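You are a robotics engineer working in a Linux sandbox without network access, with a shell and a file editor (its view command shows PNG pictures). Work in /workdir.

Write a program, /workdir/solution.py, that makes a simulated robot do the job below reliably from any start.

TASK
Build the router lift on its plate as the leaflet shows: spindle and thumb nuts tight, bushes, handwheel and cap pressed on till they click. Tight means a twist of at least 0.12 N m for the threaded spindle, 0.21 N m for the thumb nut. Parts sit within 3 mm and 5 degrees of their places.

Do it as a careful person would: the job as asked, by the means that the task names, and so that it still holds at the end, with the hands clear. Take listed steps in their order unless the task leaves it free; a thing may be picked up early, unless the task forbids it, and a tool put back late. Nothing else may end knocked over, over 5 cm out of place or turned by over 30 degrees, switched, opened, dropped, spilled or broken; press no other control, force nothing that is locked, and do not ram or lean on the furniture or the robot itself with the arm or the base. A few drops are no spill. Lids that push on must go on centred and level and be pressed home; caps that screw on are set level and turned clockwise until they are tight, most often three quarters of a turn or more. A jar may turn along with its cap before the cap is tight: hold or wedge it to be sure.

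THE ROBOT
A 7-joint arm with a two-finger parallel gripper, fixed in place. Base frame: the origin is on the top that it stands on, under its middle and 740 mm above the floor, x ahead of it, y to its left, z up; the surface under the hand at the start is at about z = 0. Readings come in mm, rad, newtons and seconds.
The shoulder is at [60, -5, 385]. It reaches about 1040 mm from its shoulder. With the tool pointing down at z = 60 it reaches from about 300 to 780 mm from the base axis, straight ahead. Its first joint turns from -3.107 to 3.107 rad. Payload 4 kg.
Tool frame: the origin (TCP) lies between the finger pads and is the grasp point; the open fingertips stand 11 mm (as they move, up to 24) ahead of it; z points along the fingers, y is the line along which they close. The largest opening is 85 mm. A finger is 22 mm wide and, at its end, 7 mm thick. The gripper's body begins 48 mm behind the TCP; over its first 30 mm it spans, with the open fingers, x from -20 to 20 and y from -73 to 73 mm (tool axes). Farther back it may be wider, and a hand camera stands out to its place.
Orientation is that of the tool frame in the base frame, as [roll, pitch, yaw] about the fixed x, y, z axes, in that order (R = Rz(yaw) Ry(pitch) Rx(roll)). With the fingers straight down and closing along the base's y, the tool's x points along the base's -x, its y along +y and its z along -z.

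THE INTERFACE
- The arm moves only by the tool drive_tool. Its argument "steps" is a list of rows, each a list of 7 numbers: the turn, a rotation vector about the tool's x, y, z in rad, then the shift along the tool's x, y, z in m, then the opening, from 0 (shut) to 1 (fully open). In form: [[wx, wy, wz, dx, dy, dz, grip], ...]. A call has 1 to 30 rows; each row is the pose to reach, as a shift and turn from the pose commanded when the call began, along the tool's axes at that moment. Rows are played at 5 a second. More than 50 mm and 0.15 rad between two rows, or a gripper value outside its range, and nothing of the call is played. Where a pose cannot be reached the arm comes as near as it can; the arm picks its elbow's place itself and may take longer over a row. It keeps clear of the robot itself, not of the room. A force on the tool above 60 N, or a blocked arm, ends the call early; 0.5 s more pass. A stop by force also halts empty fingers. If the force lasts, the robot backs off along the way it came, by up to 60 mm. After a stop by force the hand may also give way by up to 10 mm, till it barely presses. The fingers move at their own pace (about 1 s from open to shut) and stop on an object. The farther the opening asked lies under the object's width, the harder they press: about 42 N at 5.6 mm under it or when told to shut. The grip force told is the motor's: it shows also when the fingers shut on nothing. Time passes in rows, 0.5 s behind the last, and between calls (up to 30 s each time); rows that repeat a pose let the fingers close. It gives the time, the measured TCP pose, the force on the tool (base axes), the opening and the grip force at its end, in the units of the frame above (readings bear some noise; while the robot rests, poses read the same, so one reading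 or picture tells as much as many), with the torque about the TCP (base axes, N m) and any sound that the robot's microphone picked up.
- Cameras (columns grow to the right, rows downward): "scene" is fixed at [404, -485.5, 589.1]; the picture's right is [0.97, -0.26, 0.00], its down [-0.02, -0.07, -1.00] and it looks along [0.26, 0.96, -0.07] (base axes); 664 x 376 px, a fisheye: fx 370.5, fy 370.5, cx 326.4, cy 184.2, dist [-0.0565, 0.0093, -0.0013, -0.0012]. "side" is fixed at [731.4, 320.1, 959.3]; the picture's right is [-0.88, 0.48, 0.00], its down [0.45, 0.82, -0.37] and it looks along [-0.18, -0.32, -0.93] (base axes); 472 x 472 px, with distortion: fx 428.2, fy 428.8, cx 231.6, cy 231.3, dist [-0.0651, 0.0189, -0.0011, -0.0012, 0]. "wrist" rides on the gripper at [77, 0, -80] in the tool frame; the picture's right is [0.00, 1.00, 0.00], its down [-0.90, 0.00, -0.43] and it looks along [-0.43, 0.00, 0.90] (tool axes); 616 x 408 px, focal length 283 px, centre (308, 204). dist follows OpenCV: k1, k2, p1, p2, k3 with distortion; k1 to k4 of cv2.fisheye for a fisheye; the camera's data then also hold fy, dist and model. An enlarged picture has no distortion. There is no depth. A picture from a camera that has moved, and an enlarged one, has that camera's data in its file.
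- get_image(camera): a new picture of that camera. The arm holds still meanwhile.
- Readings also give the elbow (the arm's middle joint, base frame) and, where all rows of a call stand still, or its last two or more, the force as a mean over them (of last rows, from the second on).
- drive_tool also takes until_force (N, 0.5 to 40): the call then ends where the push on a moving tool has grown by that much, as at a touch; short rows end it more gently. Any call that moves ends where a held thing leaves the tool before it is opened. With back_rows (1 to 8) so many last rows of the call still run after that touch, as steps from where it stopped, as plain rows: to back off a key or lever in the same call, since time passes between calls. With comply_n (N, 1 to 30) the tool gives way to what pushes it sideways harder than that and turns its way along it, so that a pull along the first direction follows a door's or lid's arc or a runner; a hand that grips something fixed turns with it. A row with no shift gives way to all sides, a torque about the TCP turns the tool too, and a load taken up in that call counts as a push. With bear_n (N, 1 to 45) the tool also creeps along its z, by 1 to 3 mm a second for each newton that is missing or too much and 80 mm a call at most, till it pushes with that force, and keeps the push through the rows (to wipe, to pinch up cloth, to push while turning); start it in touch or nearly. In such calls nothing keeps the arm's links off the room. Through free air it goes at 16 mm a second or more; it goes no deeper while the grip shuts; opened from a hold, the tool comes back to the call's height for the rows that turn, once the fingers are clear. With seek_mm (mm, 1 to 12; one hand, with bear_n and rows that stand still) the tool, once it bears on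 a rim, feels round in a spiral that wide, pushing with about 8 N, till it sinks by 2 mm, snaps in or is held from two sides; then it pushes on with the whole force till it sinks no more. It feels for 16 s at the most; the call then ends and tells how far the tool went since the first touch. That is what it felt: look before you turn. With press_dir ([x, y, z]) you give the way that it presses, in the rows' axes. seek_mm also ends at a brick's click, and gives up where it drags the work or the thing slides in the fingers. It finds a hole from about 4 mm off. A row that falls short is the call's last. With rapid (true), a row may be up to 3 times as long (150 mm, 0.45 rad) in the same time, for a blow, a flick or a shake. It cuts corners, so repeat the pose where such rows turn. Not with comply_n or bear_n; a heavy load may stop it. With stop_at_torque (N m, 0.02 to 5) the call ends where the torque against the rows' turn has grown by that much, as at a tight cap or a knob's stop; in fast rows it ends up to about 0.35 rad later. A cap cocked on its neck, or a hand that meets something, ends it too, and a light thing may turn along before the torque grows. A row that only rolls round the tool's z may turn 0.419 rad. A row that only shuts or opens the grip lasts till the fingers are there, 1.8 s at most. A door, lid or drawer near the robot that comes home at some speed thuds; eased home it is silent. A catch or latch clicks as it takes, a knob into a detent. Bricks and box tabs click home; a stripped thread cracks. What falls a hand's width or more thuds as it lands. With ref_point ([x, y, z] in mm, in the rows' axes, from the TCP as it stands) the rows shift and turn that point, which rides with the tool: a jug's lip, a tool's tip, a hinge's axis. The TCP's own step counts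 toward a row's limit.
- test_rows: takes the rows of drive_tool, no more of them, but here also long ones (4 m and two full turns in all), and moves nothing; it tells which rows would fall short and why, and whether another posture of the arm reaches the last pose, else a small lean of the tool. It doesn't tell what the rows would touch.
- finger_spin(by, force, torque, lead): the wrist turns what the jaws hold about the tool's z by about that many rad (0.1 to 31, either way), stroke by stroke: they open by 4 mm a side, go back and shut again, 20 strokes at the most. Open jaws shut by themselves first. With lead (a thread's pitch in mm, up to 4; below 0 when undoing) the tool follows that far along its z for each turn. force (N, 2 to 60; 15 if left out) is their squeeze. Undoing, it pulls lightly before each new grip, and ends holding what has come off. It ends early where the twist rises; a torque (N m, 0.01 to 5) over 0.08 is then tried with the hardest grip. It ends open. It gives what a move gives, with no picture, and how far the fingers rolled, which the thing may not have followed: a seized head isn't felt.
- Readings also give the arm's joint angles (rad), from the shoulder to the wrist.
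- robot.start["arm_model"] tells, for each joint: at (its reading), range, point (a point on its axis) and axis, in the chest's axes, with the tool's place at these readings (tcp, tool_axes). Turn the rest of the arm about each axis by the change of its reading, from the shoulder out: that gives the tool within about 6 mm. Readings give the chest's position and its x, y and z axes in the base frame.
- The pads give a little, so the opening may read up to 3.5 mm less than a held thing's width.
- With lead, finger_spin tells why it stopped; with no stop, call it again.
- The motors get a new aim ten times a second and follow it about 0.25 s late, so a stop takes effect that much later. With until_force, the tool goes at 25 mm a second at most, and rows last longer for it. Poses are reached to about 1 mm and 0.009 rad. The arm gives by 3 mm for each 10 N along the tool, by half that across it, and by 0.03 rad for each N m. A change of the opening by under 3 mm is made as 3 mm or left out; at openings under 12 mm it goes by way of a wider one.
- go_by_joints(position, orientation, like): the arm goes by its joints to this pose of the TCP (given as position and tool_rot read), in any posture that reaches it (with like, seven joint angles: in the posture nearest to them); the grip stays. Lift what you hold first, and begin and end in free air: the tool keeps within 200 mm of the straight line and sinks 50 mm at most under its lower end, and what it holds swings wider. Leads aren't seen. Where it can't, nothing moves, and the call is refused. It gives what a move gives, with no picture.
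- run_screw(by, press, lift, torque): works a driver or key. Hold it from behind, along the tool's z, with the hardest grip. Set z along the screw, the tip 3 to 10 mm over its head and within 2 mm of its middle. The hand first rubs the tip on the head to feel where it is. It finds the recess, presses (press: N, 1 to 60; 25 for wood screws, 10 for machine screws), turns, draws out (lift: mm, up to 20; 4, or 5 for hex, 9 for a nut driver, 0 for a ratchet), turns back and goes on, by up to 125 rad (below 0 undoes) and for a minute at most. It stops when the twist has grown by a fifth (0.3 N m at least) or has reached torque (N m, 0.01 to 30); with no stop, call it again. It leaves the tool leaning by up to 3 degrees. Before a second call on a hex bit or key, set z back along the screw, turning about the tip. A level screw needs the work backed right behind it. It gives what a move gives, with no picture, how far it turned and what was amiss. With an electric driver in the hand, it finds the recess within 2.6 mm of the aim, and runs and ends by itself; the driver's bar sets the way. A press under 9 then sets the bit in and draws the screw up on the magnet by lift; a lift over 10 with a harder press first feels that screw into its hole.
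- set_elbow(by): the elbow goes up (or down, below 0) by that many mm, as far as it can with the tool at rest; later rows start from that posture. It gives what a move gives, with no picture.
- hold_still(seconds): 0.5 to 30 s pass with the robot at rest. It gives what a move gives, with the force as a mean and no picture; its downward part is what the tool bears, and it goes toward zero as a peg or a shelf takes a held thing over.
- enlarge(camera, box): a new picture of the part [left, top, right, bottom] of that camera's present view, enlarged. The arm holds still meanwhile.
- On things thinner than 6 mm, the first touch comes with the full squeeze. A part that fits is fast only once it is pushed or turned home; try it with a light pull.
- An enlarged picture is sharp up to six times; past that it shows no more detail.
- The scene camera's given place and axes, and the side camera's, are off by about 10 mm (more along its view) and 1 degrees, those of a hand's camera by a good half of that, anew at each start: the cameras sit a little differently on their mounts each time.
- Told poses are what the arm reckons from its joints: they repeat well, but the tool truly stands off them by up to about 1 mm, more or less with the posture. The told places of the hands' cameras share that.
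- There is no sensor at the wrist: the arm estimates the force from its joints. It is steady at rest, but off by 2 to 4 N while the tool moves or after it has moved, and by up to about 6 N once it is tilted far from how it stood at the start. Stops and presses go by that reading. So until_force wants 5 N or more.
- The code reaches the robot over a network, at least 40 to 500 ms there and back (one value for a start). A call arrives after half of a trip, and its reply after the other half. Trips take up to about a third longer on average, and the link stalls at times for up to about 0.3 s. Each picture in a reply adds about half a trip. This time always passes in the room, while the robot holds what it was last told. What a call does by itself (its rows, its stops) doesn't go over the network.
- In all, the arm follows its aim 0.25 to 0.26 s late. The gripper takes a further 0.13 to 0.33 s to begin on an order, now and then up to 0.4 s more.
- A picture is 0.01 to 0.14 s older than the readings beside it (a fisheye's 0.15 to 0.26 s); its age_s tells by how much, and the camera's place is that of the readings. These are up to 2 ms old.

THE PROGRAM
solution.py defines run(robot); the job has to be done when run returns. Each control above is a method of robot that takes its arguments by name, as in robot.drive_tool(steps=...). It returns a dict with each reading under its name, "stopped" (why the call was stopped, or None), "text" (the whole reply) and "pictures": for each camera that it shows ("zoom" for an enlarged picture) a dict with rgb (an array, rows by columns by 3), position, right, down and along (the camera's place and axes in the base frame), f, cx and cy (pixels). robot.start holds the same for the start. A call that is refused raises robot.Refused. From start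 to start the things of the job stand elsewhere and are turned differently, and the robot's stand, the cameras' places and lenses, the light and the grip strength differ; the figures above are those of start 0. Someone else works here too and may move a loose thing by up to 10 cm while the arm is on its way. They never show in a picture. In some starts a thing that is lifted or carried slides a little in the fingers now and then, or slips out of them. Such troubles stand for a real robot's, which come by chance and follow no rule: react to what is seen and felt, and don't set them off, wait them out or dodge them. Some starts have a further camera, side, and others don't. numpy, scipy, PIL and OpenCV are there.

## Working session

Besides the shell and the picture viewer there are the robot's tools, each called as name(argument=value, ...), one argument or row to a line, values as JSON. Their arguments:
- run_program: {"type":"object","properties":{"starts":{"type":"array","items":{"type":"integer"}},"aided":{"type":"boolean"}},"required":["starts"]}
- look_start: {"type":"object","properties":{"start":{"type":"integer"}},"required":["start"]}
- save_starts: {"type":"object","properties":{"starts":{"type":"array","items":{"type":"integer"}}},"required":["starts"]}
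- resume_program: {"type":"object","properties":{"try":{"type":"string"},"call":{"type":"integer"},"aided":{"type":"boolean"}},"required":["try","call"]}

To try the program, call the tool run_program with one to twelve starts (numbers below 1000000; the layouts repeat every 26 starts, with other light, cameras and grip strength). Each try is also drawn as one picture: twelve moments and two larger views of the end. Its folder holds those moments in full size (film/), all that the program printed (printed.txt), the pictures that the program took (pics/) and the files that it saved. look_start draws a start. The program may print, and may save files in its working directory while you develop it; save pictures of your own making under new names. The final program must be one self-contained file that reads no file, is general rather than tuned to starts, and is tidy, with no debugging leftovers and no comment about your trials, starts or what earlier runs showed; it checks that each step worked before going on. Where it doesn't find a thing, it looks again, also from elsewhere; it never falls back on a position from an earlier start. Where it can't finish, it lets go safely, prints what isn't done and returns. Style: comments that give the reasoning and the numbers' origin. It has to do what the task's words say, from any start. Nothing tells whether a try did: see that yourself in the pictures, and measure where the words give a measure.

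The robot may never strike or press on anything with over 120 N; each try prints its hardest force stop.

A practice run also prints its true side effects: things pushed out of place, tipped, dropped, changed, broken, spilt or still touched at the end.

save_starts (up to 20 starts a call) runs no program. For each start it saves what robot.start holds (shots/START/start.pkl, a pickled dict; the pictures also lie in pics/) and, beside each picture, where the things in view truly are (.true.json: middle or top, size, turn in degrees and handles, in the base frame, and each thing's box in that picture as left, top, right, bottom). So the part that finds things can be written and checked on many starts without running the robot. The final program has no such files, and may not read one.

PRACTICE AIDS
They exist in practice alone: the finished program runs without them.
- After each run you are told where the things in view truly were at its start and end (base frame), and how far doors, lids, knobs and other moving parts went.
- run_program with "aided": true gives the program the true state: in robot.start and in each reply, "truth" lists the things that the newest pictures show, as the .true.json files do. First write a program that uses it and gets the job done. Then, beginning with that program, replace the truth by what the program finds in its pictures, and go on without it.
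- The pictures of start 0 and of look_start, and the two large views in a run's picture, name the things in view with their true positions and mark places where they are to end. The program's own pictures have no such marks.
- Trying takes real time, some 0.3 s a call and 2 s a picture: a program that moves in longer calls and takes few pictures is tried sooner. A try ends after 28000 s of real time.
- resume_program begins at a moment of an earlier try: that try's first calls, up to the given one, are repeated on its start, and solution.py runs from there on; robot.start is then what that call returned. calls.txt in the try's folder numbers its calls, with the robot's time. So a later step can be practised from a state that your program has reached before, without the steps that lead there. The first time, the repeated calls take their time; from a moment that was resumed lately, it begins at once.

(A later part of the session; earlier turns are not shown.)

View /workdir/tmp/m.png

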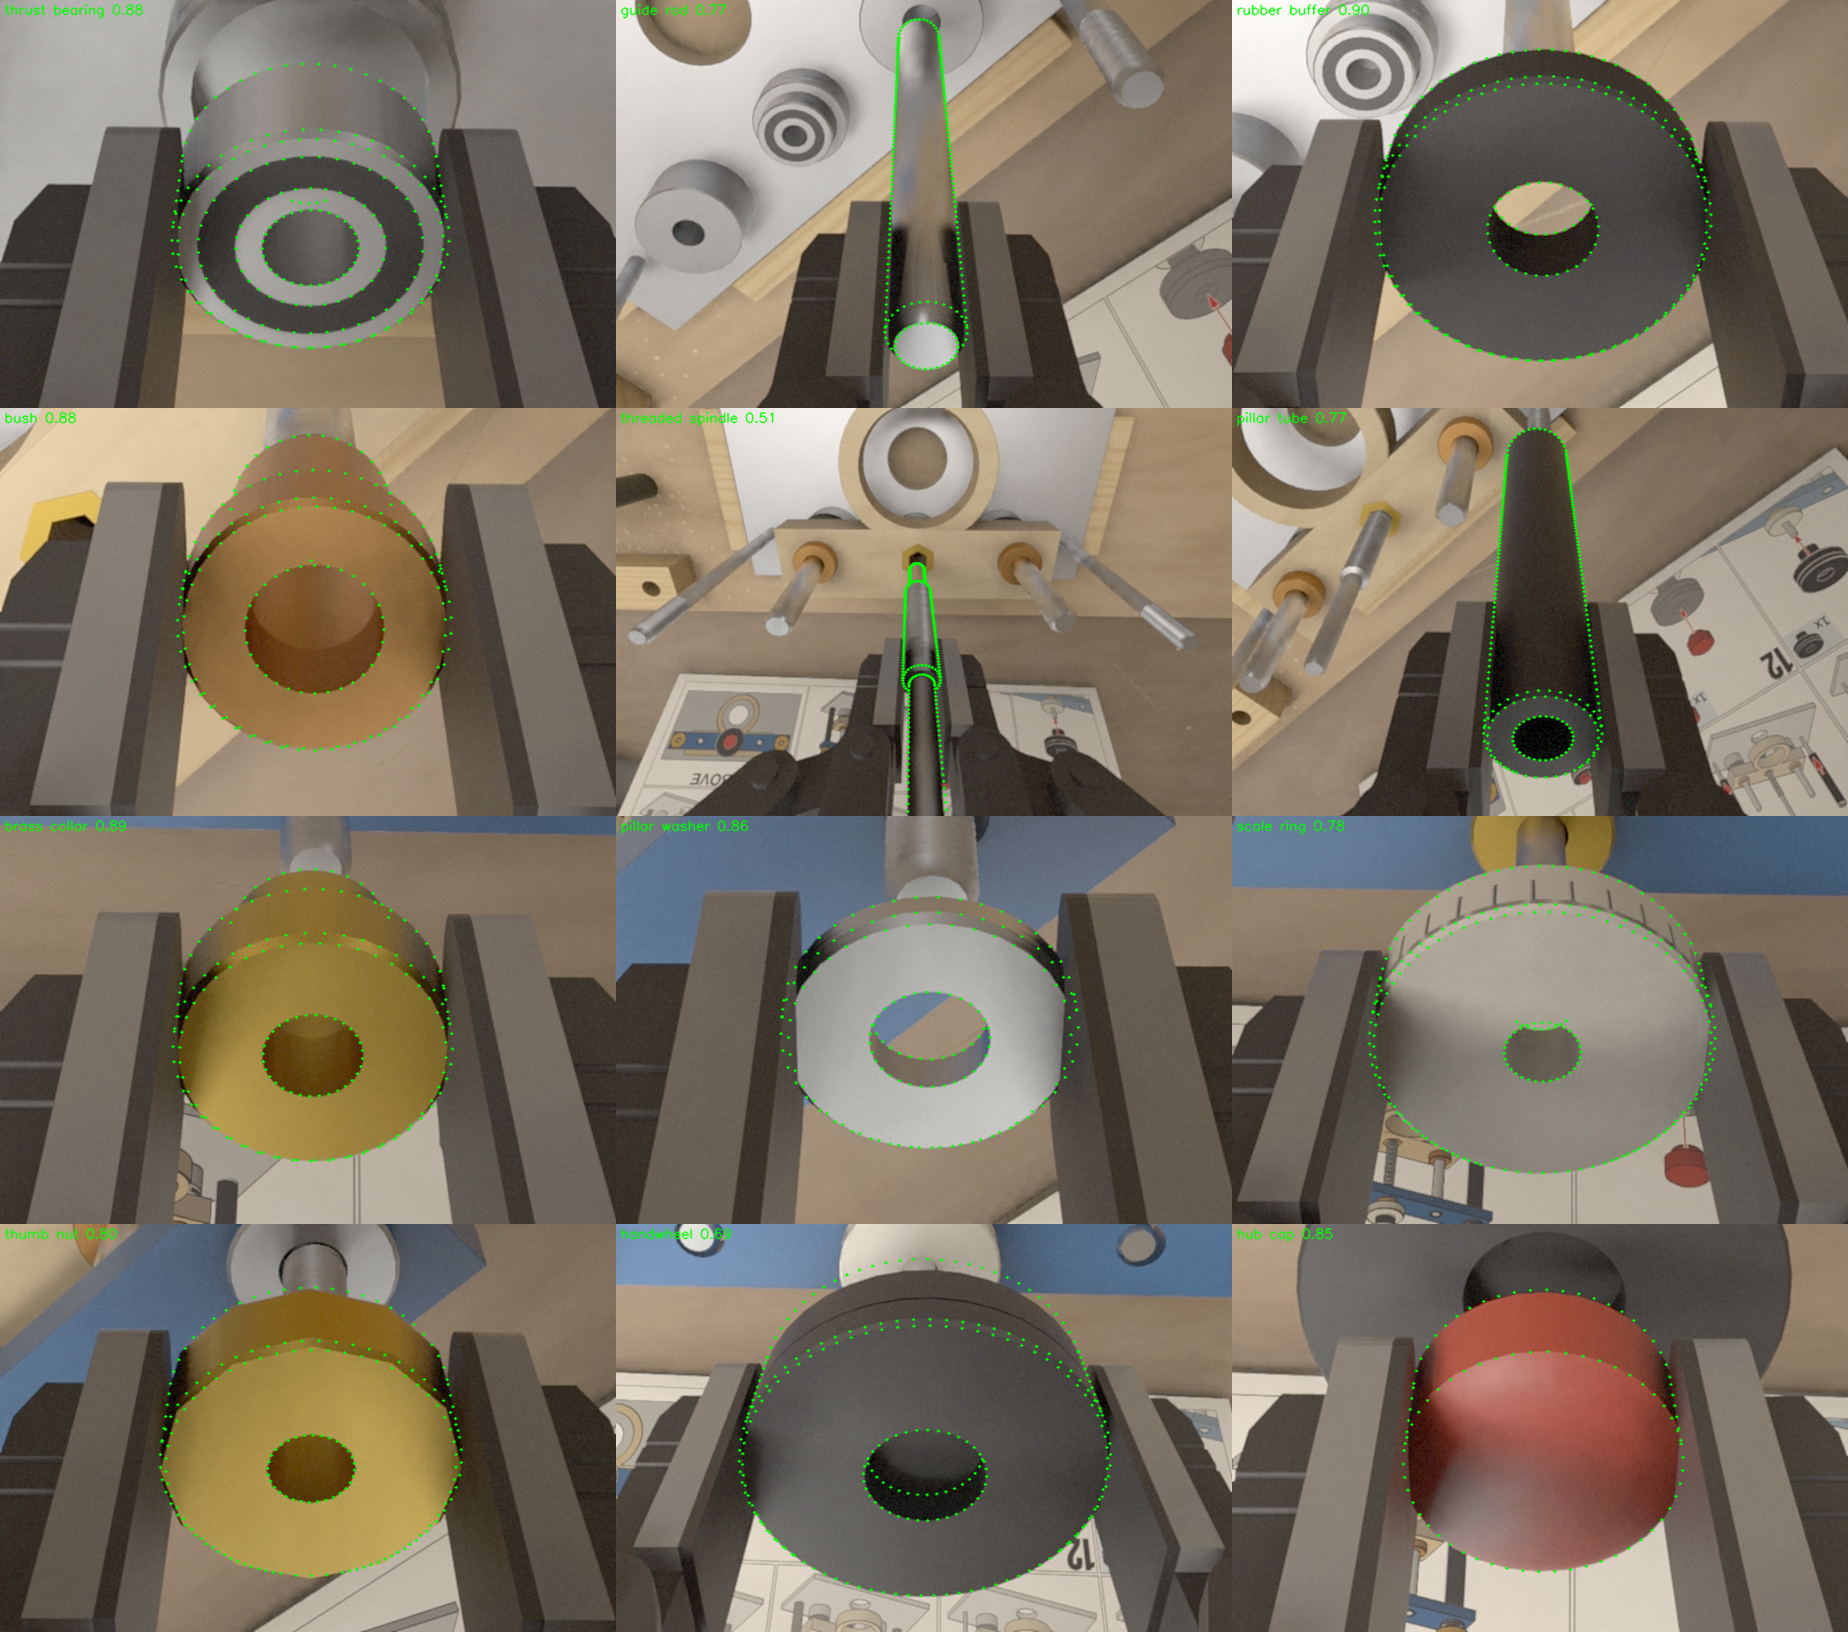

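```bash
cd /workdir/dev; ls; cat p1_base.py p2_vision.py
```

```text
c0.py
c1.py
c2.py
c3.py
c4.py
dbg.py
e1.py
e2.py
e3.py
g1.py
g2.py
lib0.py
m0.npy
mk.sh
mont.py
off.py
ol.py
old1
p1_base.py
p2_vision.py
p3_plate.py
p4_parts.py
p5_job.old
r1.py
s1.py
show.py
t1.py
t2.py
t3.py
t4.py
t5.py
t6.py
t7.py
t8.py
"""Builds the router lift on its plate, step by step as the leaflet shows."""
import cv2
import numpy as np
from scipy.optimize import least_squares
from scipy.spatial.transform import Rotation

# ---------------------------------------------------------------- poses (4 x 4, mm and rad)


def frame(position=(0, 0, 0), turn=(0, 0, 0)):
    """A pose from a position and a rotation vector or matrix."""
    pose = np.eye(4)
    turn = np.asarray(turn, float)
    pose[:3, :3] = turn if turn.ndim == 2 else Rotation.from_rotvec(turn).as_matrix()
    pose[:3, 3] = position
    return pose


def shift(x=0.0, y=0.0, z=0.0):
    return frame((x, y, z))


def spin(angle):
    return frame(turn=(0, 0, angle))


def inverse(pose):
    return frame(-pose[:3, :3].T @ pose[:3, 3], pose[:3, :3].T)


def apply(pose, points):
    return np.asarray(points, float) @ pose[:3, :3].T + pose[:3, 3]


def turn_of(pose):
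    return Rotation.from_matrix(pose[:3, :3]).as_rotvec()


def heading(pose):
    """The direction of a pose's x axis, seen from above."""
    return np.arctan2(pose[1, 0], pose[0, 0])


def slant(pose):
    """The angle between a pose's z axis and the vertical."""
    return np.arccos(min(1.0, abs(pose[2, 2])))


def wrap(angle):
    return (angle + np.pi) % (2 * np.pi) - np.pi


def between(first, second, share):
    """The pose that lies this share of the straight way from one pose to another."""
    step = inverse(first) @ second
    return first @ frame(step[:3, 3] * share, turn_of(step) * share)


def tool_down(position, yaw, lean=0.0):
    """Fingers down and the camera towards `yaw`; they lean about their closing line,
    the tips going towards the camera's side for lean > 0."""
    return shift(*position) @ spin(yaw) @ frame(turn=(np.pi, 0, 0)) @ frame(turn=(0, lean, 0))


def at_height(pose, z):
    return shift(z=z - pose[2, 3]) @ pose


# ---------------------------------------------------------------- the arm

FULL_OPENING = 85.0
# The hand camera in the tool frame, as told: columns right, down, along; pitched by 25.5 degrees.
TOLD_MOUNT = frame((77, 0, -79.5)) @ frame(turn=(0, np.radians(-25.5), 0)) @ spin(np.pi / 2)


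class Trouble(Exception):
    """A step did not work out."""


class Dropped(Trouble):
    """The part has left the fingers."""


def fingertip(opening):
    """How far the tips stand ahead of the TCP. They swing on 57 mm links: 11 mm ahead when
    open, 24 mm when shut."""
    return np.sqrt(57.15 ** 2 - (opening / 2 - 5.5) ** 2) - 32.6


class Arm:
    """Moves the tool through absolute poses. drive_tool counts from the pose last commanded,
    which is not told, so that pose is tracked as `aim`."""

    def __init__(self, robot):
        self.robot = robot
        self.opening = FULL_OPENING
        self.mount = TOLD_MOUNT.copy()
        self.whole_picture = robot.get_image(camera="wrist")["pictures"]["wrist"]
        self.take(robot.start)
        self.aim = self.pose.copy()

    def take(self, reply):
        self.reply = reply
        self.pose = frame(reply["position"], Rotation.from_euler("xyz", reply["tool_rot"]).as_matrix())
        self.width, self.joints = reply["grip_width"], reply["joint angles"]
        return reply

    def call(self, name, **arguments):
        """Any control that moves the arm by itself; the aim is then where the tool stands."""
        reply = self.take(getattr(self.robot, name)(**arguments))
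        self.aim = self.pose.copy()
        return reply

    def play(self, poses, **options):
        """Plays poses as rows, 30 to a call. Returns why it was stopped, or None."""
        grip = float(np.clip(self.opening / FULL_OPENING, 0, 1))
        for first in range(0, len(poses), 30):
            chunk = poses[first:first + 30]
            steps = [inverse(self.aim) @ pose for pose in chunk]
            rows = [[*map(float, turn_of(step)), *map(float, step[:3, 3] / 1000), grip] for step in steps]
            reply = self.take(self.robot.drive_tool(steps=rows, **options))
            if reply["stopped"] or "out of reach" in reply["text"]:
                self.aim = self.stopped_at([self.aim] + chunk)
                return reply["stopped"] or "out of reach"
            self.aim = chunk[-1].copy()
        return None

    def stopped_at(self, poses):
        """After a touch the commanded pose lies on the rows' line, as far along as the tool got."""
        if "on the row's line" not in self.reply["text"]:
            return self.pose.copy()
        line = [between(a, b, share) for a, b in zip(poses, poses[1:]) for share in np.linspace(0, 1, 21)]
        return min(line, key=lambda pose: np.linalg.norm(pose[:3, 3] - self.pose[:3, 3]))

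    def rows(self, goals, step, turn=0.12):
        """Poses along straight lines through the goals, at most `step` mm and `turn` rad apart."""
        poses, last = [], self.aim
        for goal in goals:
            way = inverse(last) @ goal
            count = int(np.ceil(max(np.linalg.norm(way[:3, 3]) / step, np.linalg.norm(turn_of(way)) / turn, 1)))
            poses += [between(last, goal, (k + 1) / count) for k in range(count)]
            last = goal
        return poses

    def move(self, *goals, step=40.0):
        """A move through free air. The last row is repeated, so that the arm is at rest."""
        stopped = self.play(self.rows(goals, step) + [goals[-1]])
        if stopped:
            raise Trouble(f"the arm stopped on its way: {stopped}")
        # Readings scatter by 0.3 mm: they correct the tracked aim only by half.
        self.aim = between(self.aim, self.pose, 0.5)

    def set_opening(self, opening):
        self.opening = opening
        return self.play([self.aim] * 2)

    def look(self, points=None, margin=8.0):
        """A picture from the hand camera, enlarged round these points (base frame) if given."""
        if points is None:
            picture = self.robot.get_image(camera="wrist")["pictures"]["wrist"]
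        else:
            whole = self.whole_picture
            height, width = whole["rgb"].shape[:2]
            seen = apply(inverse(self.pose @ self.mount), points)
            depth = np.maximum(seen[:, 2:], 20)
            pixels = seen[:, :2] / depth * whole["f"] + (whole["cx"], whole["cy"])
            low = (pixels - margin * whole["f"] / depth).min(0)
            high = (pixels + margin * whole["f"] / depth).max(0)
            # Past six times an enlargement shows nothing new.
            size = np.array([width, height]) * np.clip(max((high - low) / (width, height)), 1 / 6, 0.99)
            corner = np.clip((low + high - size) / 2, 0, (width, height) - size)
            box = [int(v) for v in (*corner, *(corner + size))]
            picture = self.robot.enlarge(camera="wrist", box=box)["pictures"]["zoom"]
        return View(picture, self.mount)


# ---------------------------------------------------------------- seeing: edges against outlines


class Outline:
    """Points on a thing's sharp edges, with the edges' directions."""

    def __init__(self, points, tangents):
        self.points, self.tangents = np.asarray(points, float), np.asarray(tangents, float)

    def moved(self, pose):
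        return Outline(apply(pose, self.points), self.tangents @ pose[:3, :3].T)

    def only(self, keep):
        return Outline(self.points[keep], self.tangents[keep])

    def seen_from(self, eye):
        return self


def circle(radius, z, x=0.0, y=0.0):
    count = int(np.clip(4 * radius, 32, 80))
    angle = (np.arange(count) + 0.5) * 2 * np.pi / count
    cos, sin, flat = np.cos(angle), np.sin(angle), np.zeros(count)
    return Outline(np.c_[x + radius * cos, y + radius * sin, z + flat], np.c_[-sin, cos, flat])


def line(start, end, spacing):
    start, end = np.array(start, float), np.array(end, float)
    length = np.linalg.norm(end - start)
    count = max(2, int(length / spacing))
    share = (np.arange(count)[:, None] + 0.5) / count
    return Outline(start + share * (end - start), np.tile((end - start) / length, (count, 1)))


def polygon(corners, z, spacing=4.0):
    return join(line((*corners[k - 1], z), (*corners[k], z), spacing) for k in range(len(corners)))


def rectangle(x0, x1, y0, y1, z):
    return polygon([(x0, y0), (x1, y0), (x1, y1), (x0, y1)], z)


def join(outlines):
    outlines = list(outlines)
    return Outline(np.vstack([one.points for one in outlines]), np.vstack([one.tangents for one in outlines]))


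def blur(image, sigma):
    return cv2.GaussianBlur(image, (0, 0), sigma)


def sample(image, pixels):
    """Values between pixels; zero outside the image."""
    flat = pixels.reshape(-1, pixels.shape[-2], 2).astype(np.float32)
    values = cv2.remap(image, flat[..., 0], flat[..., 1], cv2.INTER_LINEAR)
    return values.reshape(pixels.shape[:-1] + image.shape[2:])


def edge_field(tones):
    """Each pixel's edge as (cos, sin) of twice its direction, scaled by the contrast round about.
    So faint and strong edges count alike, and it doesn't matter which side is the brighter: on
    bare metal that changes with every view. Also returns the gradient that grain alone makes."""
    gx, gy = (cv2.Sobel(tones, cv2.CV_32F, dx, 1 - dx, scale=0.125) for dx in (1, 0))
    xx, yy, xy = (gx * gx).sum(2), (gy * gy).sum(2), (gx * gy).sum(2)
    energy = xx + yy
    grain = max(float(np.sqrt(np.median(np.append(energy[energy > 0], 0)))), 0.015)
    field = np.dstack([xx - yy, 2 * xy]) / (blur(energy, 2.5) + (3 * grain) ** 2)[..., None]
    return field.astype(np.float32), grain


def doubled(normals):
    return np.c_[normals[:, 0] ** 2 - normals[:, 1] ** 2, 2 * normals[:, 0] * normals[:, 1]]


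class View:
    """One picture of the hand camera, with the tool's pose at that moment."""

    def __init__(self, picture, mount):
        self.rgb = picture["rgb"]
        axes = np.array([picture["right"], picture["down"], picture["along"]], float).T
        # The picture tells its pose more finely than the joint readings do.
        self.tool = frame(picture["position"], Rotation.from_matrix(axes).as_matrix()) @ inverse(TOLD_MOUNT)
        self.camera = self.tool @ mount
        self.focal = picture["f"]
        self.centre = np.array([picture["cx"], picture["cy"]]) - 0.5
        # The root evens out the grain of dark and bright places.
        self.tones = blur(np.sqrt(self.rgb.astype(np.float32) + 4), 0.9)
        self.field, self.grain = edge_field(self.tones)

    def project(self, points, camera=None):
        seen = apply(inverse(self.camera if camera is None else camera), points)
        return seen[..., :2] / np.maximum(seen[..., 2:], 1.0) * self.focal + self.centre

    def inside(self, pixels, border=3):
        height, width = self.rgb.shape[:2]
        return ((pixels >= border) & (pixels < (width - border, height - border))).all(-1)

    def pixels_per_mm(self, points):
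        return self.focal / max(float(np.median(apply(inverse(self.camera), points)[..., 2])), 20.0)

    def outline_of(self, thing, pose):
        """The edges of a thing at this pose that lie in the picture, in its own frame.
        Edges that run towards the camera have no direction there and are left out."""
        eye = apply(inverse(pose), self.camera[:3, 3])
        outline = thing.seen_from(eye)
        rays = outline.points - eye
        across = abs((rays * outline.tangents).sum(1)) < 0.96 * np.linalg.norm(rays, axis=1)
        return outline.only(across & self.inside(self.project(apply(pose, outline.points))))

    def trace(self, outline):
        """Where an outline (base frame) shows, and its unit normals there."""
        pixels = self.project(outline.points)
        along = self.project(outline.points + 0.1 * outline.tangents) - pixels
        along /= np.linalg.norm(along, axis=1, keepdims=True) + 1e-12
        return pixels, np.c_[along[:, 1], -along[:, 0]]

    def edges_near(self, outline, reach):
        """For each point the clearest edge within `reach` mm that runs its way:
        (where, normal, whether there is one)."""
        pixels, normals = self.trace(outline)
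        span = max(reach * self.pixels_per_mm(outline.points), 1.5)
        offsets = np.arange(-np.ceil(span) - 1, np.ceil(span) + 1.1, 0.5)
        probes = pixels[:, None] + normals[:, None] * offsets[:, None]
        slope = np.linalg.norm(np.gradient(sample(self.tones, probes), 0.5, axis=1), axis=2)
        aligned = (sample(self.field, probes) * doubled(normals)[:, None]).sum(2)
        left, middle, right = slope[:, :-2], slope[:, 1:-1], slope[:, 2:]
        peak = (middle >= left) & (middle > right) & (middle > 2.5 * self.grain) & (aligned[:, 1:-1] > 0.2)
        worth = np.sqrt(middle) * peak * np.exp(-(offsets[1:-1] / span) ** 2) * (abs(offsets[1:-1]) <= span)
        rows, best = np.arange(len(pixels)), worth.argmax(1)
        a, b, c = left[rows, best], middle[rows, best], right[rows, best]
        offset = offsets[1:-1][best] + 0.25 * np.clip((a - c) / (a - 2 * b + c - 1e-9), -1, 1)
        found = (worth[rows, best] > 0) & self.inside(pixels, span + 3)
        return pixels + normals * offset[:, None], normals, found

    def share(self, thing, pose):
        """How much of a thing's outline lies on edges, to a quarter of a mm or a pixel."""
        outline = self.outline_of(thing, pose).moved(pose)
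        if len(outline.points) < FEWEST_POINTS:
            return 0.0
        near = max(0.25 * self.pixels_per_mm(outline.points), 0.8)
        edges, _, found = self.edges_near(outline, 0.3)
        return float(np.mean(found & (np.linalg.norm(edges - self.project(outline.points), axis=1) < near)))

    def from_above(self, centre, half, grid):
        """The edge field of a square of the level plane through `centre`, as a map."""
        steps = np.arange(-half, half + 1) * grid
        x, y = np.meshgrid(centre[0] + steps, centre[1] + steps)
        pixels = self.project(np.dstack([x, y, np.full(x.shape, centre[2])]))
        fine = self.pixels_per_mm([centre]) * grid
        tones = sample(blur(self.tones, 0.4 * fine) if fine > 1.5 else self.tones, pixels)
        valid = cv2.erode(self.inside(pixels).astype(np.uint8), np.ones((5, 5), np.uint8))
        return blur(edge_field(tones)[0] * valid[..., None], 0.8)


FEWEST_POINTS = 20


def nudged(pose, change, axes=None):
    """A pose shifted along, and turned about, the axes of a frame (its own, if none is given)."""
    axes = pose if axes is None else axes
    return axes @ frame(change[:3], change[3:]) @ inverse(axes) @ pose


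def scan(view, thing, attitudes, centre, span, grid, count):
    """The best places for a thing within `span` of a centre, as (score, pose). Each attitude is
    a pose of the thing about that centre; its outline, cast from the camera onto the level plane
    through the centre, is slid over the picture's map of that plane."""
    eye, stencils = view.camera[:3, 3], []
    for attitude in attitudes:
        pose = shift(*centre) @ attitude
        outline = thing.seen_from(apply(inverse(pose), eye)).moved(pose)
        here, ahead = (eye[:2] + (points - eye)[:, :2] * (centre[2] - eye[2]) / (points - eye)[:, 2:]
                       for points in (outline.points, outline.points + outline.tangents))
        # An edge weighs as much as it is long on the map.
        lengths = np.linalg.norm(ahead - here, axis=1) + 1e-6
        weights = -doubled(ahead - here) / lengths[:, None] / (lengths.sum() + FEWEST_POINTS)
        stencils.append((np.round((here - centre[:2]) / grid).astype(int), weights))
    margin, half = max(int(abs(cells).max()) for cells, _ in stencils), int(span / grid)
    field = view.from_above(centre, half + margin, grid)
    best = np.full((2 * half + 1,) * 2, -1, np.float32)
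    which = np.zeros(best.shape, int)
    for index, (cells, weights) in enumerate(stencils):
        stencil = np.zeros((2 * margin + 1, 2 * margin + 1, 2), np.float32)
        np.add.at(stencil, (cells[:, 1] + margin, cells[:, 0] + margin), weights)
        score = cv2.matchTemplate(field, stencil, cv2.TM_CCORR)
        which[score > best] = index
        best = np.maximum(best, score)
    found = []
    for _ in range(count):
        row, column = np.unravel_index(best.argmax(), best.shape)
        place = np.add(centre, ((column - half) * grid, (row - half) * grid, 0))
        found.append((float(best[row, column]), shift(*place) @ attitudes[which[row, column]]))
        cv2.circle(best, (int(column), int(row)), 3, -1.0, -1)
    return found


def sweep(view, thing, pose, spans, pitch, axes=None):
    """Tries a thing's outline on a grid of nudges of its pose, up to `spans` (3 shifts, 3 turns),
    so fine that its points move by `pitch` mm from one to the next. Returns the best pose."""
    outline = view.outline_of(thing, pose)
    if len(outline.points) < FEWEST_POINTS:
        return pose
    pixels, normals = view.trace(outline.moved(pose))
    scale = view.pixels_per_mm(apply(pose, outline.points))
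    motions, grids = [], []
    for axis in np.flatnonzero(spans):
        change = np.eye(6)[axis] * spans[axis]
        motion = (view.project(apply(nudged(pose, change, axes), outline.points))
                  - view.project(apply(nudged(pose, -change, axes), outline.points))) / 2
        steps = int(np.ceil(np.linalg.norm(motion, axis=1).max() / scale / pitch))
        motions.append(motion / spans[axis])
        grids.append(np.linspace(-spans[axis], spans[axis], 2 * steps + 1))
    changes = np.stack(np.meshgrid(*grids), -1).reshape(-1, len(grids))
    field = blur(view.field, max(0.6 * pitch * scale, 0.5))
    wanted, motions = doubled(normals), np.array(motions)
    scores = np.concatenate([
        (sample(field, pixels + np.tensordot(changes[k:k + 4000], motions, 1)) * wanted).sum((1, 2))
        for k in range(0, len(changes), 4000)])
    best = np.zeros(6)
    best[np.flatnonzero(spans)] = changes[scores.argmax()]
    return nudged(pose, best, axes)


def refine(views, thing, pose, doubts, reaches=(0.6, 0.4, 0.3), prior=None, axes=None):
    """Fits a thing's pose to the edges near its outline, within shrinking reaches (mm). `doubts`
    tells how far each of the six nudges may be expected to go from the prior pose (0: not at all)."""
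    doubts = np.asarray(doubts, float)
    free = np.flatnonzero(doubts)
    prior = pose if prior is None else prior
    axes = prior if axes is None else axes

    def posed(values):
        change = np.zeros(6)
        change[free] = values * doubts[free]
        return nudged(prior, change, axes)

    away = inverse(axes) @ pose @ inverse(prior) @ axes
    values = np.r_[away[:3, 3], turn_of(away)][free] / doubts[free]
    for reach in reaches:
        pose, sights = posed(values), []
        for view in views:
            outline = view.outline_of(thing, pose)
            if len(outline.points) >= FEWEST_POINTS:
                edges, normals, found = view.edges_near(outline.moved(pose), reach)
                scale = view.pixels_per_mm(apply(pose, outline.points))
                sights.append((view, outline.points[found], edges[found], normals[found] / scale))

        def costs(trial):
            # A miss of 0.3 mm costs 1, but it grows only slowly beyond a third of the reach.
            moved, soft = posed(trial), reach / 3
            miss = np.concatenate([np.zeros(1)] + [((view.project(apply(moved, points)) - edges) * normals).sum(1)
                                                   for view, points, edges, normals in sights])
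            return np.r_[np.sign(miss) * np.sqrt(np.log1p((miss / soft) ** 2)) * soft / 0.3, trial]

        values = least_squares(costs, values, max_nfev=12).x
    return posed(values)
```

```bash
cd /workdir/dev; cat p3_plate.py p4_parts.py
```

```text
# ---------------------------------------------------------------- the plate and the camera's mount
# Sizes were measured with the hand camera. The plate's frame has its origin on the spindle's
# axis, level with the board that the kit lies on; x runs along the row of studs and bosses, and
# y points away from the router's hole.

BOARD_Z = 20.0
PLATE_TOP, BOSS_TOP, CUP_TOP = 10.0, 30.0, 22.0
ROD_X, STUD_X = 60.0, 105.0
PLATE_EDGE = rectangle(-125, 125, -100, 35, PLATE_TOP)
PLATE_RINGS = join([circle(20.1, PLATE_TOP, 0, -52), circle(13.3, CUP_TOP), circle(16.4, CUP_TOP)]
                   + [circle(radius, BOSS_TOP, x) for x in (-ROD_X, ROD_X) for radius in (6.25, 19.35)])


def find_plate(arm):
    """The plate's rough pose, from high above. Looks from further places until it shows."""
    outline = (PLATE_EDGE + PLATE_RINGS).moved(shift(z=BOARD_Z))
    for azimuth, radius in ((0, 540), (0.5, 520), (-0.5, 520), (0, 400), (0, 650), (1.1, 500), (-1.1, 500)):
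        spot = radius * np.array([np.cos(azimuth), np.sin(azimuth)])
        overhead = tool_down((*spot, 430), azimuth, 0.3)
        # The plain posture: elbow up in the arm's plane, and the last joint in mid range.
        arm.call("go_by_joints", position=[float(v) for v in overhead[:3, 3]],
                 orientation=[float(v) for v in Rotation.from_matrix(overhead[:3, :3]).as_euler("xyz")],
                 like=[azimuth, 0.4, 0, 1.3, 0, 1.1, 0])
        view = arm.look()
        corner, grid = spot - (400, 400), 2.5
        score, yaw = match_map(view, outline, corner, (800, 800), grid, np.radians(np.arange(0, 360, 2)))
        column, row = peaks(score, 1, 1)[0]
        pose = frame((*(corner + grid * np.array([column, row])), BOARD_Z), (0, 0, yaw[row, column]))
        pose, share = refine([view], PLATE_EDGE + PLATE_RINGS, pose, (10, 10, 10, 0, 0, 0.05), (5, 3, 2))
        note("plate", view, (PLATE_EDGE + PLATE_RINGS).moved(pose), score[row, column], share, pose[:3, 3], heading(pose))
        if share > 0.5:
            return pose
    raise Trouble("the plate is not to be seen")


def calibrate(arm, plate):
    """Finds the hand camera's true mount (it is off by up to 10 mm) and the plate's exact pose.
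    Turning the hand shows the camera's place across the tool, a second height its direction,
    and leaning its place along the tool. Returns the plate's pose."""
    outline = PLATE_RINGS + PLATE_EDGE
    views = []
    state = np.zeros(12)
    # Expected errors: the mount's as told; the plate's of a first sight, but it lies level.
    doubts = np.array([8, 8, 8, 0.02, 0.02, 0.02, 30, 30, 10, 0.002, 0.002, 0.1])

    def unpack(values):
        return nudged(TOLD_MOUNT, values[:6] * doubts[:6]), nudged(plate, values[6:] * doubts[6:])

    def solve(sights, values):
        def costs(trial):
            mount, pose = unpack(trial)
            points = apply(pose, outline.points)
            misses = np.concatenate([
                ((view.project(points, view.tool @ mount) - edges) * normals).sum(1)[found] / scale
                for view, scale, edges, normals, found in sights])
            return np.r_[np.sign(misses) * np.sqrt(np.log1p((misses / 0.4) ** 2)) / 3, trial]
        return least_squares(costs, values, max_nfev=25).x

    sights = []
    outward = np.arctan2(plate[1, 3], plate[0, 3])
    stations = ((0, 290, 0), (1.5, 290, 0), (1.5, 185, 0), (0.75, 185, 0.4), (0, 185, 0),
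                (0, 200, -0.3), (-0.75, 185, 0.4), (-1.5, 185, 0), (-1.5, 290, 0))
    for yaw, height, lean in stations:
        pose = unpack(state)[1]
        spot = apply(pose, (0, -20, height))
        spot[:2] -= height * np.tan(lean) * 0.5 * np.array([np.cos(outward + yaw), np.sin(outward + yaw)])
        arm.move(tool_down(spot, outward + yaw, lean))
        known = len(sights) > 2
        view = arm.look(apply(pose, PLATE_RINGS.points), 8 if known else 25)
        seen = sweep(view, outline, pose, (6, 6, 0, 0, 0, 0) if known else (24, 24, 0, 0, 0, 0.03), 1.0)
        seen, share = refine([view], outline, seen, (3, 3, 8, 0.02, 0.02, 0.02), (2.5, 1.5, 0.8, 0.5))
        seen, share = refine([view], PLATE_RINGS, seen, (1, 1, 1, 0.005, 0.005, 0.005), (0.5,))
        note("calib", view, outline.moved(seen), share, (inverse(pose) @ seen)[:3, 3])
        if share < 0.4:
            continue
        placed = outline.moved(seen)
        sights.append((view, view.pixels_per_mm(placed.points), *view.edges_near(placed, 0.5)))
        state = solve(sights, state)
        arm.mount = unpack(state)[0]
    if len(sights) < 6:
        raise Trouble("the plate shows too poorly to calibrate the camera")
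    note("mount", None, None, state * doubts)
    plate = unpack(state)[1]
    return frame(plate[:3, 3], (0, 0, heading(plate)))


# ---------------------------------------------------------------- the parts


class Round:
    """A turned part. Its frame stands on the middle of its foot, with z up its axis.

    profile: the corners (radius, z) of its outside, from foot to top.
    bore: (radius, from z, to z) of its hole; marks: further rings that show on its faces.
    band: (from z, to z) of where the fingers take it; in place, their tips go no lower."""

    middle, is_bar = (0, 0), False

    def __init__(self, name, profile, band, bore=None, marks=(), either_way=False):
        self.name, self.band, self.bore, self.either_way = name, band, bore, either_way
        self.profile = np.array(profile, float)
        self.radius, self.height = self.profile.max(0)
        self.width = 2 * self.radius_at(np.mean(band))
        rings = [corner for corner in profile if corner[0] > 0] + list(marks)
        if bore:
            rings += [(bore[0], z) for z in bore[1:]]
        self.rings = join(circle(*ring) for ring in rings)
        self.hull = self.rings.points

    def radius_at(self, z):
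        return np.interp(z, self.profile[:, 1], self.profile[:, 0], left=0, right=0)

    def seen_from(self, eye):
        """Its rings and flanks, as far as it doesn't hide them itself."""
        towards, distance = np.arctan2(eye[1], eye[0]), np.hypot(eye[0], eye[1])
        pieces = [self.rings]
        for (radius, low), (above, high) in zip(self.profile, self.profile[1:]):
            if radius == above < distance and high > low:
                for angle in towards + np.arccos(radius / distance) * np.array([-1, 1]):
                    spot = (radius * np.cos(angle), radius * np.sin(angle))
                    pieces.append(line((*spot, low), (*spot, high), 1.5))
        outline = join(pieces)
        rays = eye - outline.points
        rays /= np.linalg.norm(rays, axis=1, keepdims=True)
        probes = outline.points[:, None] + rays[:, None] * np.geomspace(0.4, self.height + 2 * self.radius, 18)[:, None]
        out, z = np.hypot(probes[..., 0], probes[..., 1]), probes[..., 2]
        solid = out < self.radius_at(z) - 0.03
        if self.bore:
            solid &= (out > self.bore[0] + 0.03) | (z < self.bore[1]) | (z > self.bore[2])
        return outline.only(~solid.any(1))

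    def attitudes(self):
        """Every way it may lie, so finely that its ends move 2.5 mm from one to the next."""
        size = np.hypot(self.radius, self.height / 2)
        poses = []
        for tilt in np.radians(np.arange(0, 91 if self.either_way else 181, 15)):
            count = max(1, int(2 * np.pi * np.sin(tilt) * size / 2.5))
            poses += [spin(2 * np.pi * k / count) @ frame(turn=(0, tilt, 0)) for k in range(count)]
        return poses


class Bar:
    """A flat part that is taken across its width, at `middle`. Its frame is the plate's when it
    is in place, lifted to its underside."""

    is_bar = True

    def __init__(self, name, top, middle, width, band, either_way):
        self.name, self.top, self.middle, self.width, self.band = name, top, middle, width, band
        self.either_way, self.height = either_way, top.points[0, 2]
        self.hull = np.vstack([top.points, top.points * (1, 1, 0)])
        self.radius = np.hypot(*top.points[:, :2].T).max()

    def seen_from(self, eye):
        return self.top

    def attitudes(self):
        return [spin(angle) for angle in np.arange(0, np.pi if self.either_way else 2 * np.pi, 2.5 / self.radius)]


def barrel(radius, low, high, bevel=(0.6, 0.6)):
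    """The corners of a cylinder whose edges are bevelled by (width, height)."""
    return [(radius - bevel[0], low), (radius, low + bevel[1]), (radius, high - bevel[1]), (radius - bevel[0], high)]


def carriage_top(z=22):
    ring, edge = circle(42.6, z, 0, -52), rectangle(-83, 83, -19, 26, z)
    sixths = np.arange(6) * np.pi / 3
    hexagons = [polygon(radius * np.c_[np.sin(sixths), np.cos(sixths)], z, 1.5) for radius in (11.1, 6.25)]
    return join([circle(9.25, z, -ROD_X), circle(9.25, z, ROD_X), circle(32.35, z, 0, -52), *hexagons,
                 ring.only(ring.points[:, 1] < -21),
                 edge.only((edge.points[:, 1] > -19) | (abs(edge.points[:, 0]) > 28))])


def bridge_top(z=10):
    holes = ((4.56, -STUD_X), (6.68, -ROD_X), (8.2, 0), (6.68, ROD_X), (4.56, STUD_X))
    return join([rectangle(-120, 120, -16, 16, z)] + [circle(radius, z, x) for radius, x in holes])


BEARING = Round("thrust bearing", barrel(12.95, 0, 12), (5.5, 11.4), (4.48, 0, 12),
                [(radius, z) for radius in (6.97, 10.45) for z in (0, 12)], either_way=True)
ROD = Round("guide rod", barrel(5.97, 0, 118, (1.5, 2.5)), (96, 115), either_way=True)
BUFFER = Round("rubber buffer", barrel(19.92, 0, 8), (1.5, 7.4), (6.55, 0, 8), either_way=True)
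BUSH = Round("bush", barrel(8.96, 0, 20)[:2] + [(8.96, 20)] + barrel(12.5, 20, 28), (22, 27.4), (6.3, 0, 28))
SPINDLE = Round("threaded spindle", [(2.8, 0), (3.98, 2), (3.98, 27.5), (5.97, 29.5), (5.97, 91), (3.98, 93),
                                     (3.98, 143), (2.8, 145)], (78, 90))
TUBE = Round("pillar tube", barrel(8.96, 0, 108), (86, 107), (4.55, 0, 108), either_way=True)
COLLAR = Round("brass collar", barrel(7.97, 0, 10)[:2] + [(7.97, 10)] + barrel(11.95, 10, 18), (11.5, 17.4), (4.25, 0, 18))
WASHER = Round("pillar washer", barrel(10.95, 0, 3), (-1.5, 3), (4.4, 0, 3), either_way=True)
SCALE = Round("scale ring", barrel(19.95, 0, 9), (2, 8.4), (4.4, 0, 9), either_way=True)
NUT = Round("thumb nut", [(8.5, 0), (8.5, 4)] + barrel(14.65, 4, 14), (4, 13.4), (4.2, 0, 14))
WHEEL = Round("handwheel", [(10.7, 0), (10.7, 17)] + barrel(27.95, 17, 35), (20, 34.4), (9.3, 30, 35))
CAP = Round("hub cap", [(9, 0), (9, 4), (13, 4), (13, 14), (0, 16)], (6, 14))
CARRIAGE = Bar("carriage", carriage_top(), (0, 2.3), 47.8, (11, 22), either_way=False)
BRIDGE = Bar("bridge", bridge_top(), (0, 0), 32, (2, 10), either_way=True)
CUP = Round("cup", [(16.95, 10), (16.95, 21.4), (16.4, 22)], (10, 21), (13.3, 18, 22))
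BOSS = Round("boss", [(19.92, 10), (19.92, 29.4), (19.35, 30)], (10, 29), (6.25, 10, 30))
STUD = Round("stud", [(3.95, 10), (3.95, 138.5), (3.05, 140)], (10, 138))
```

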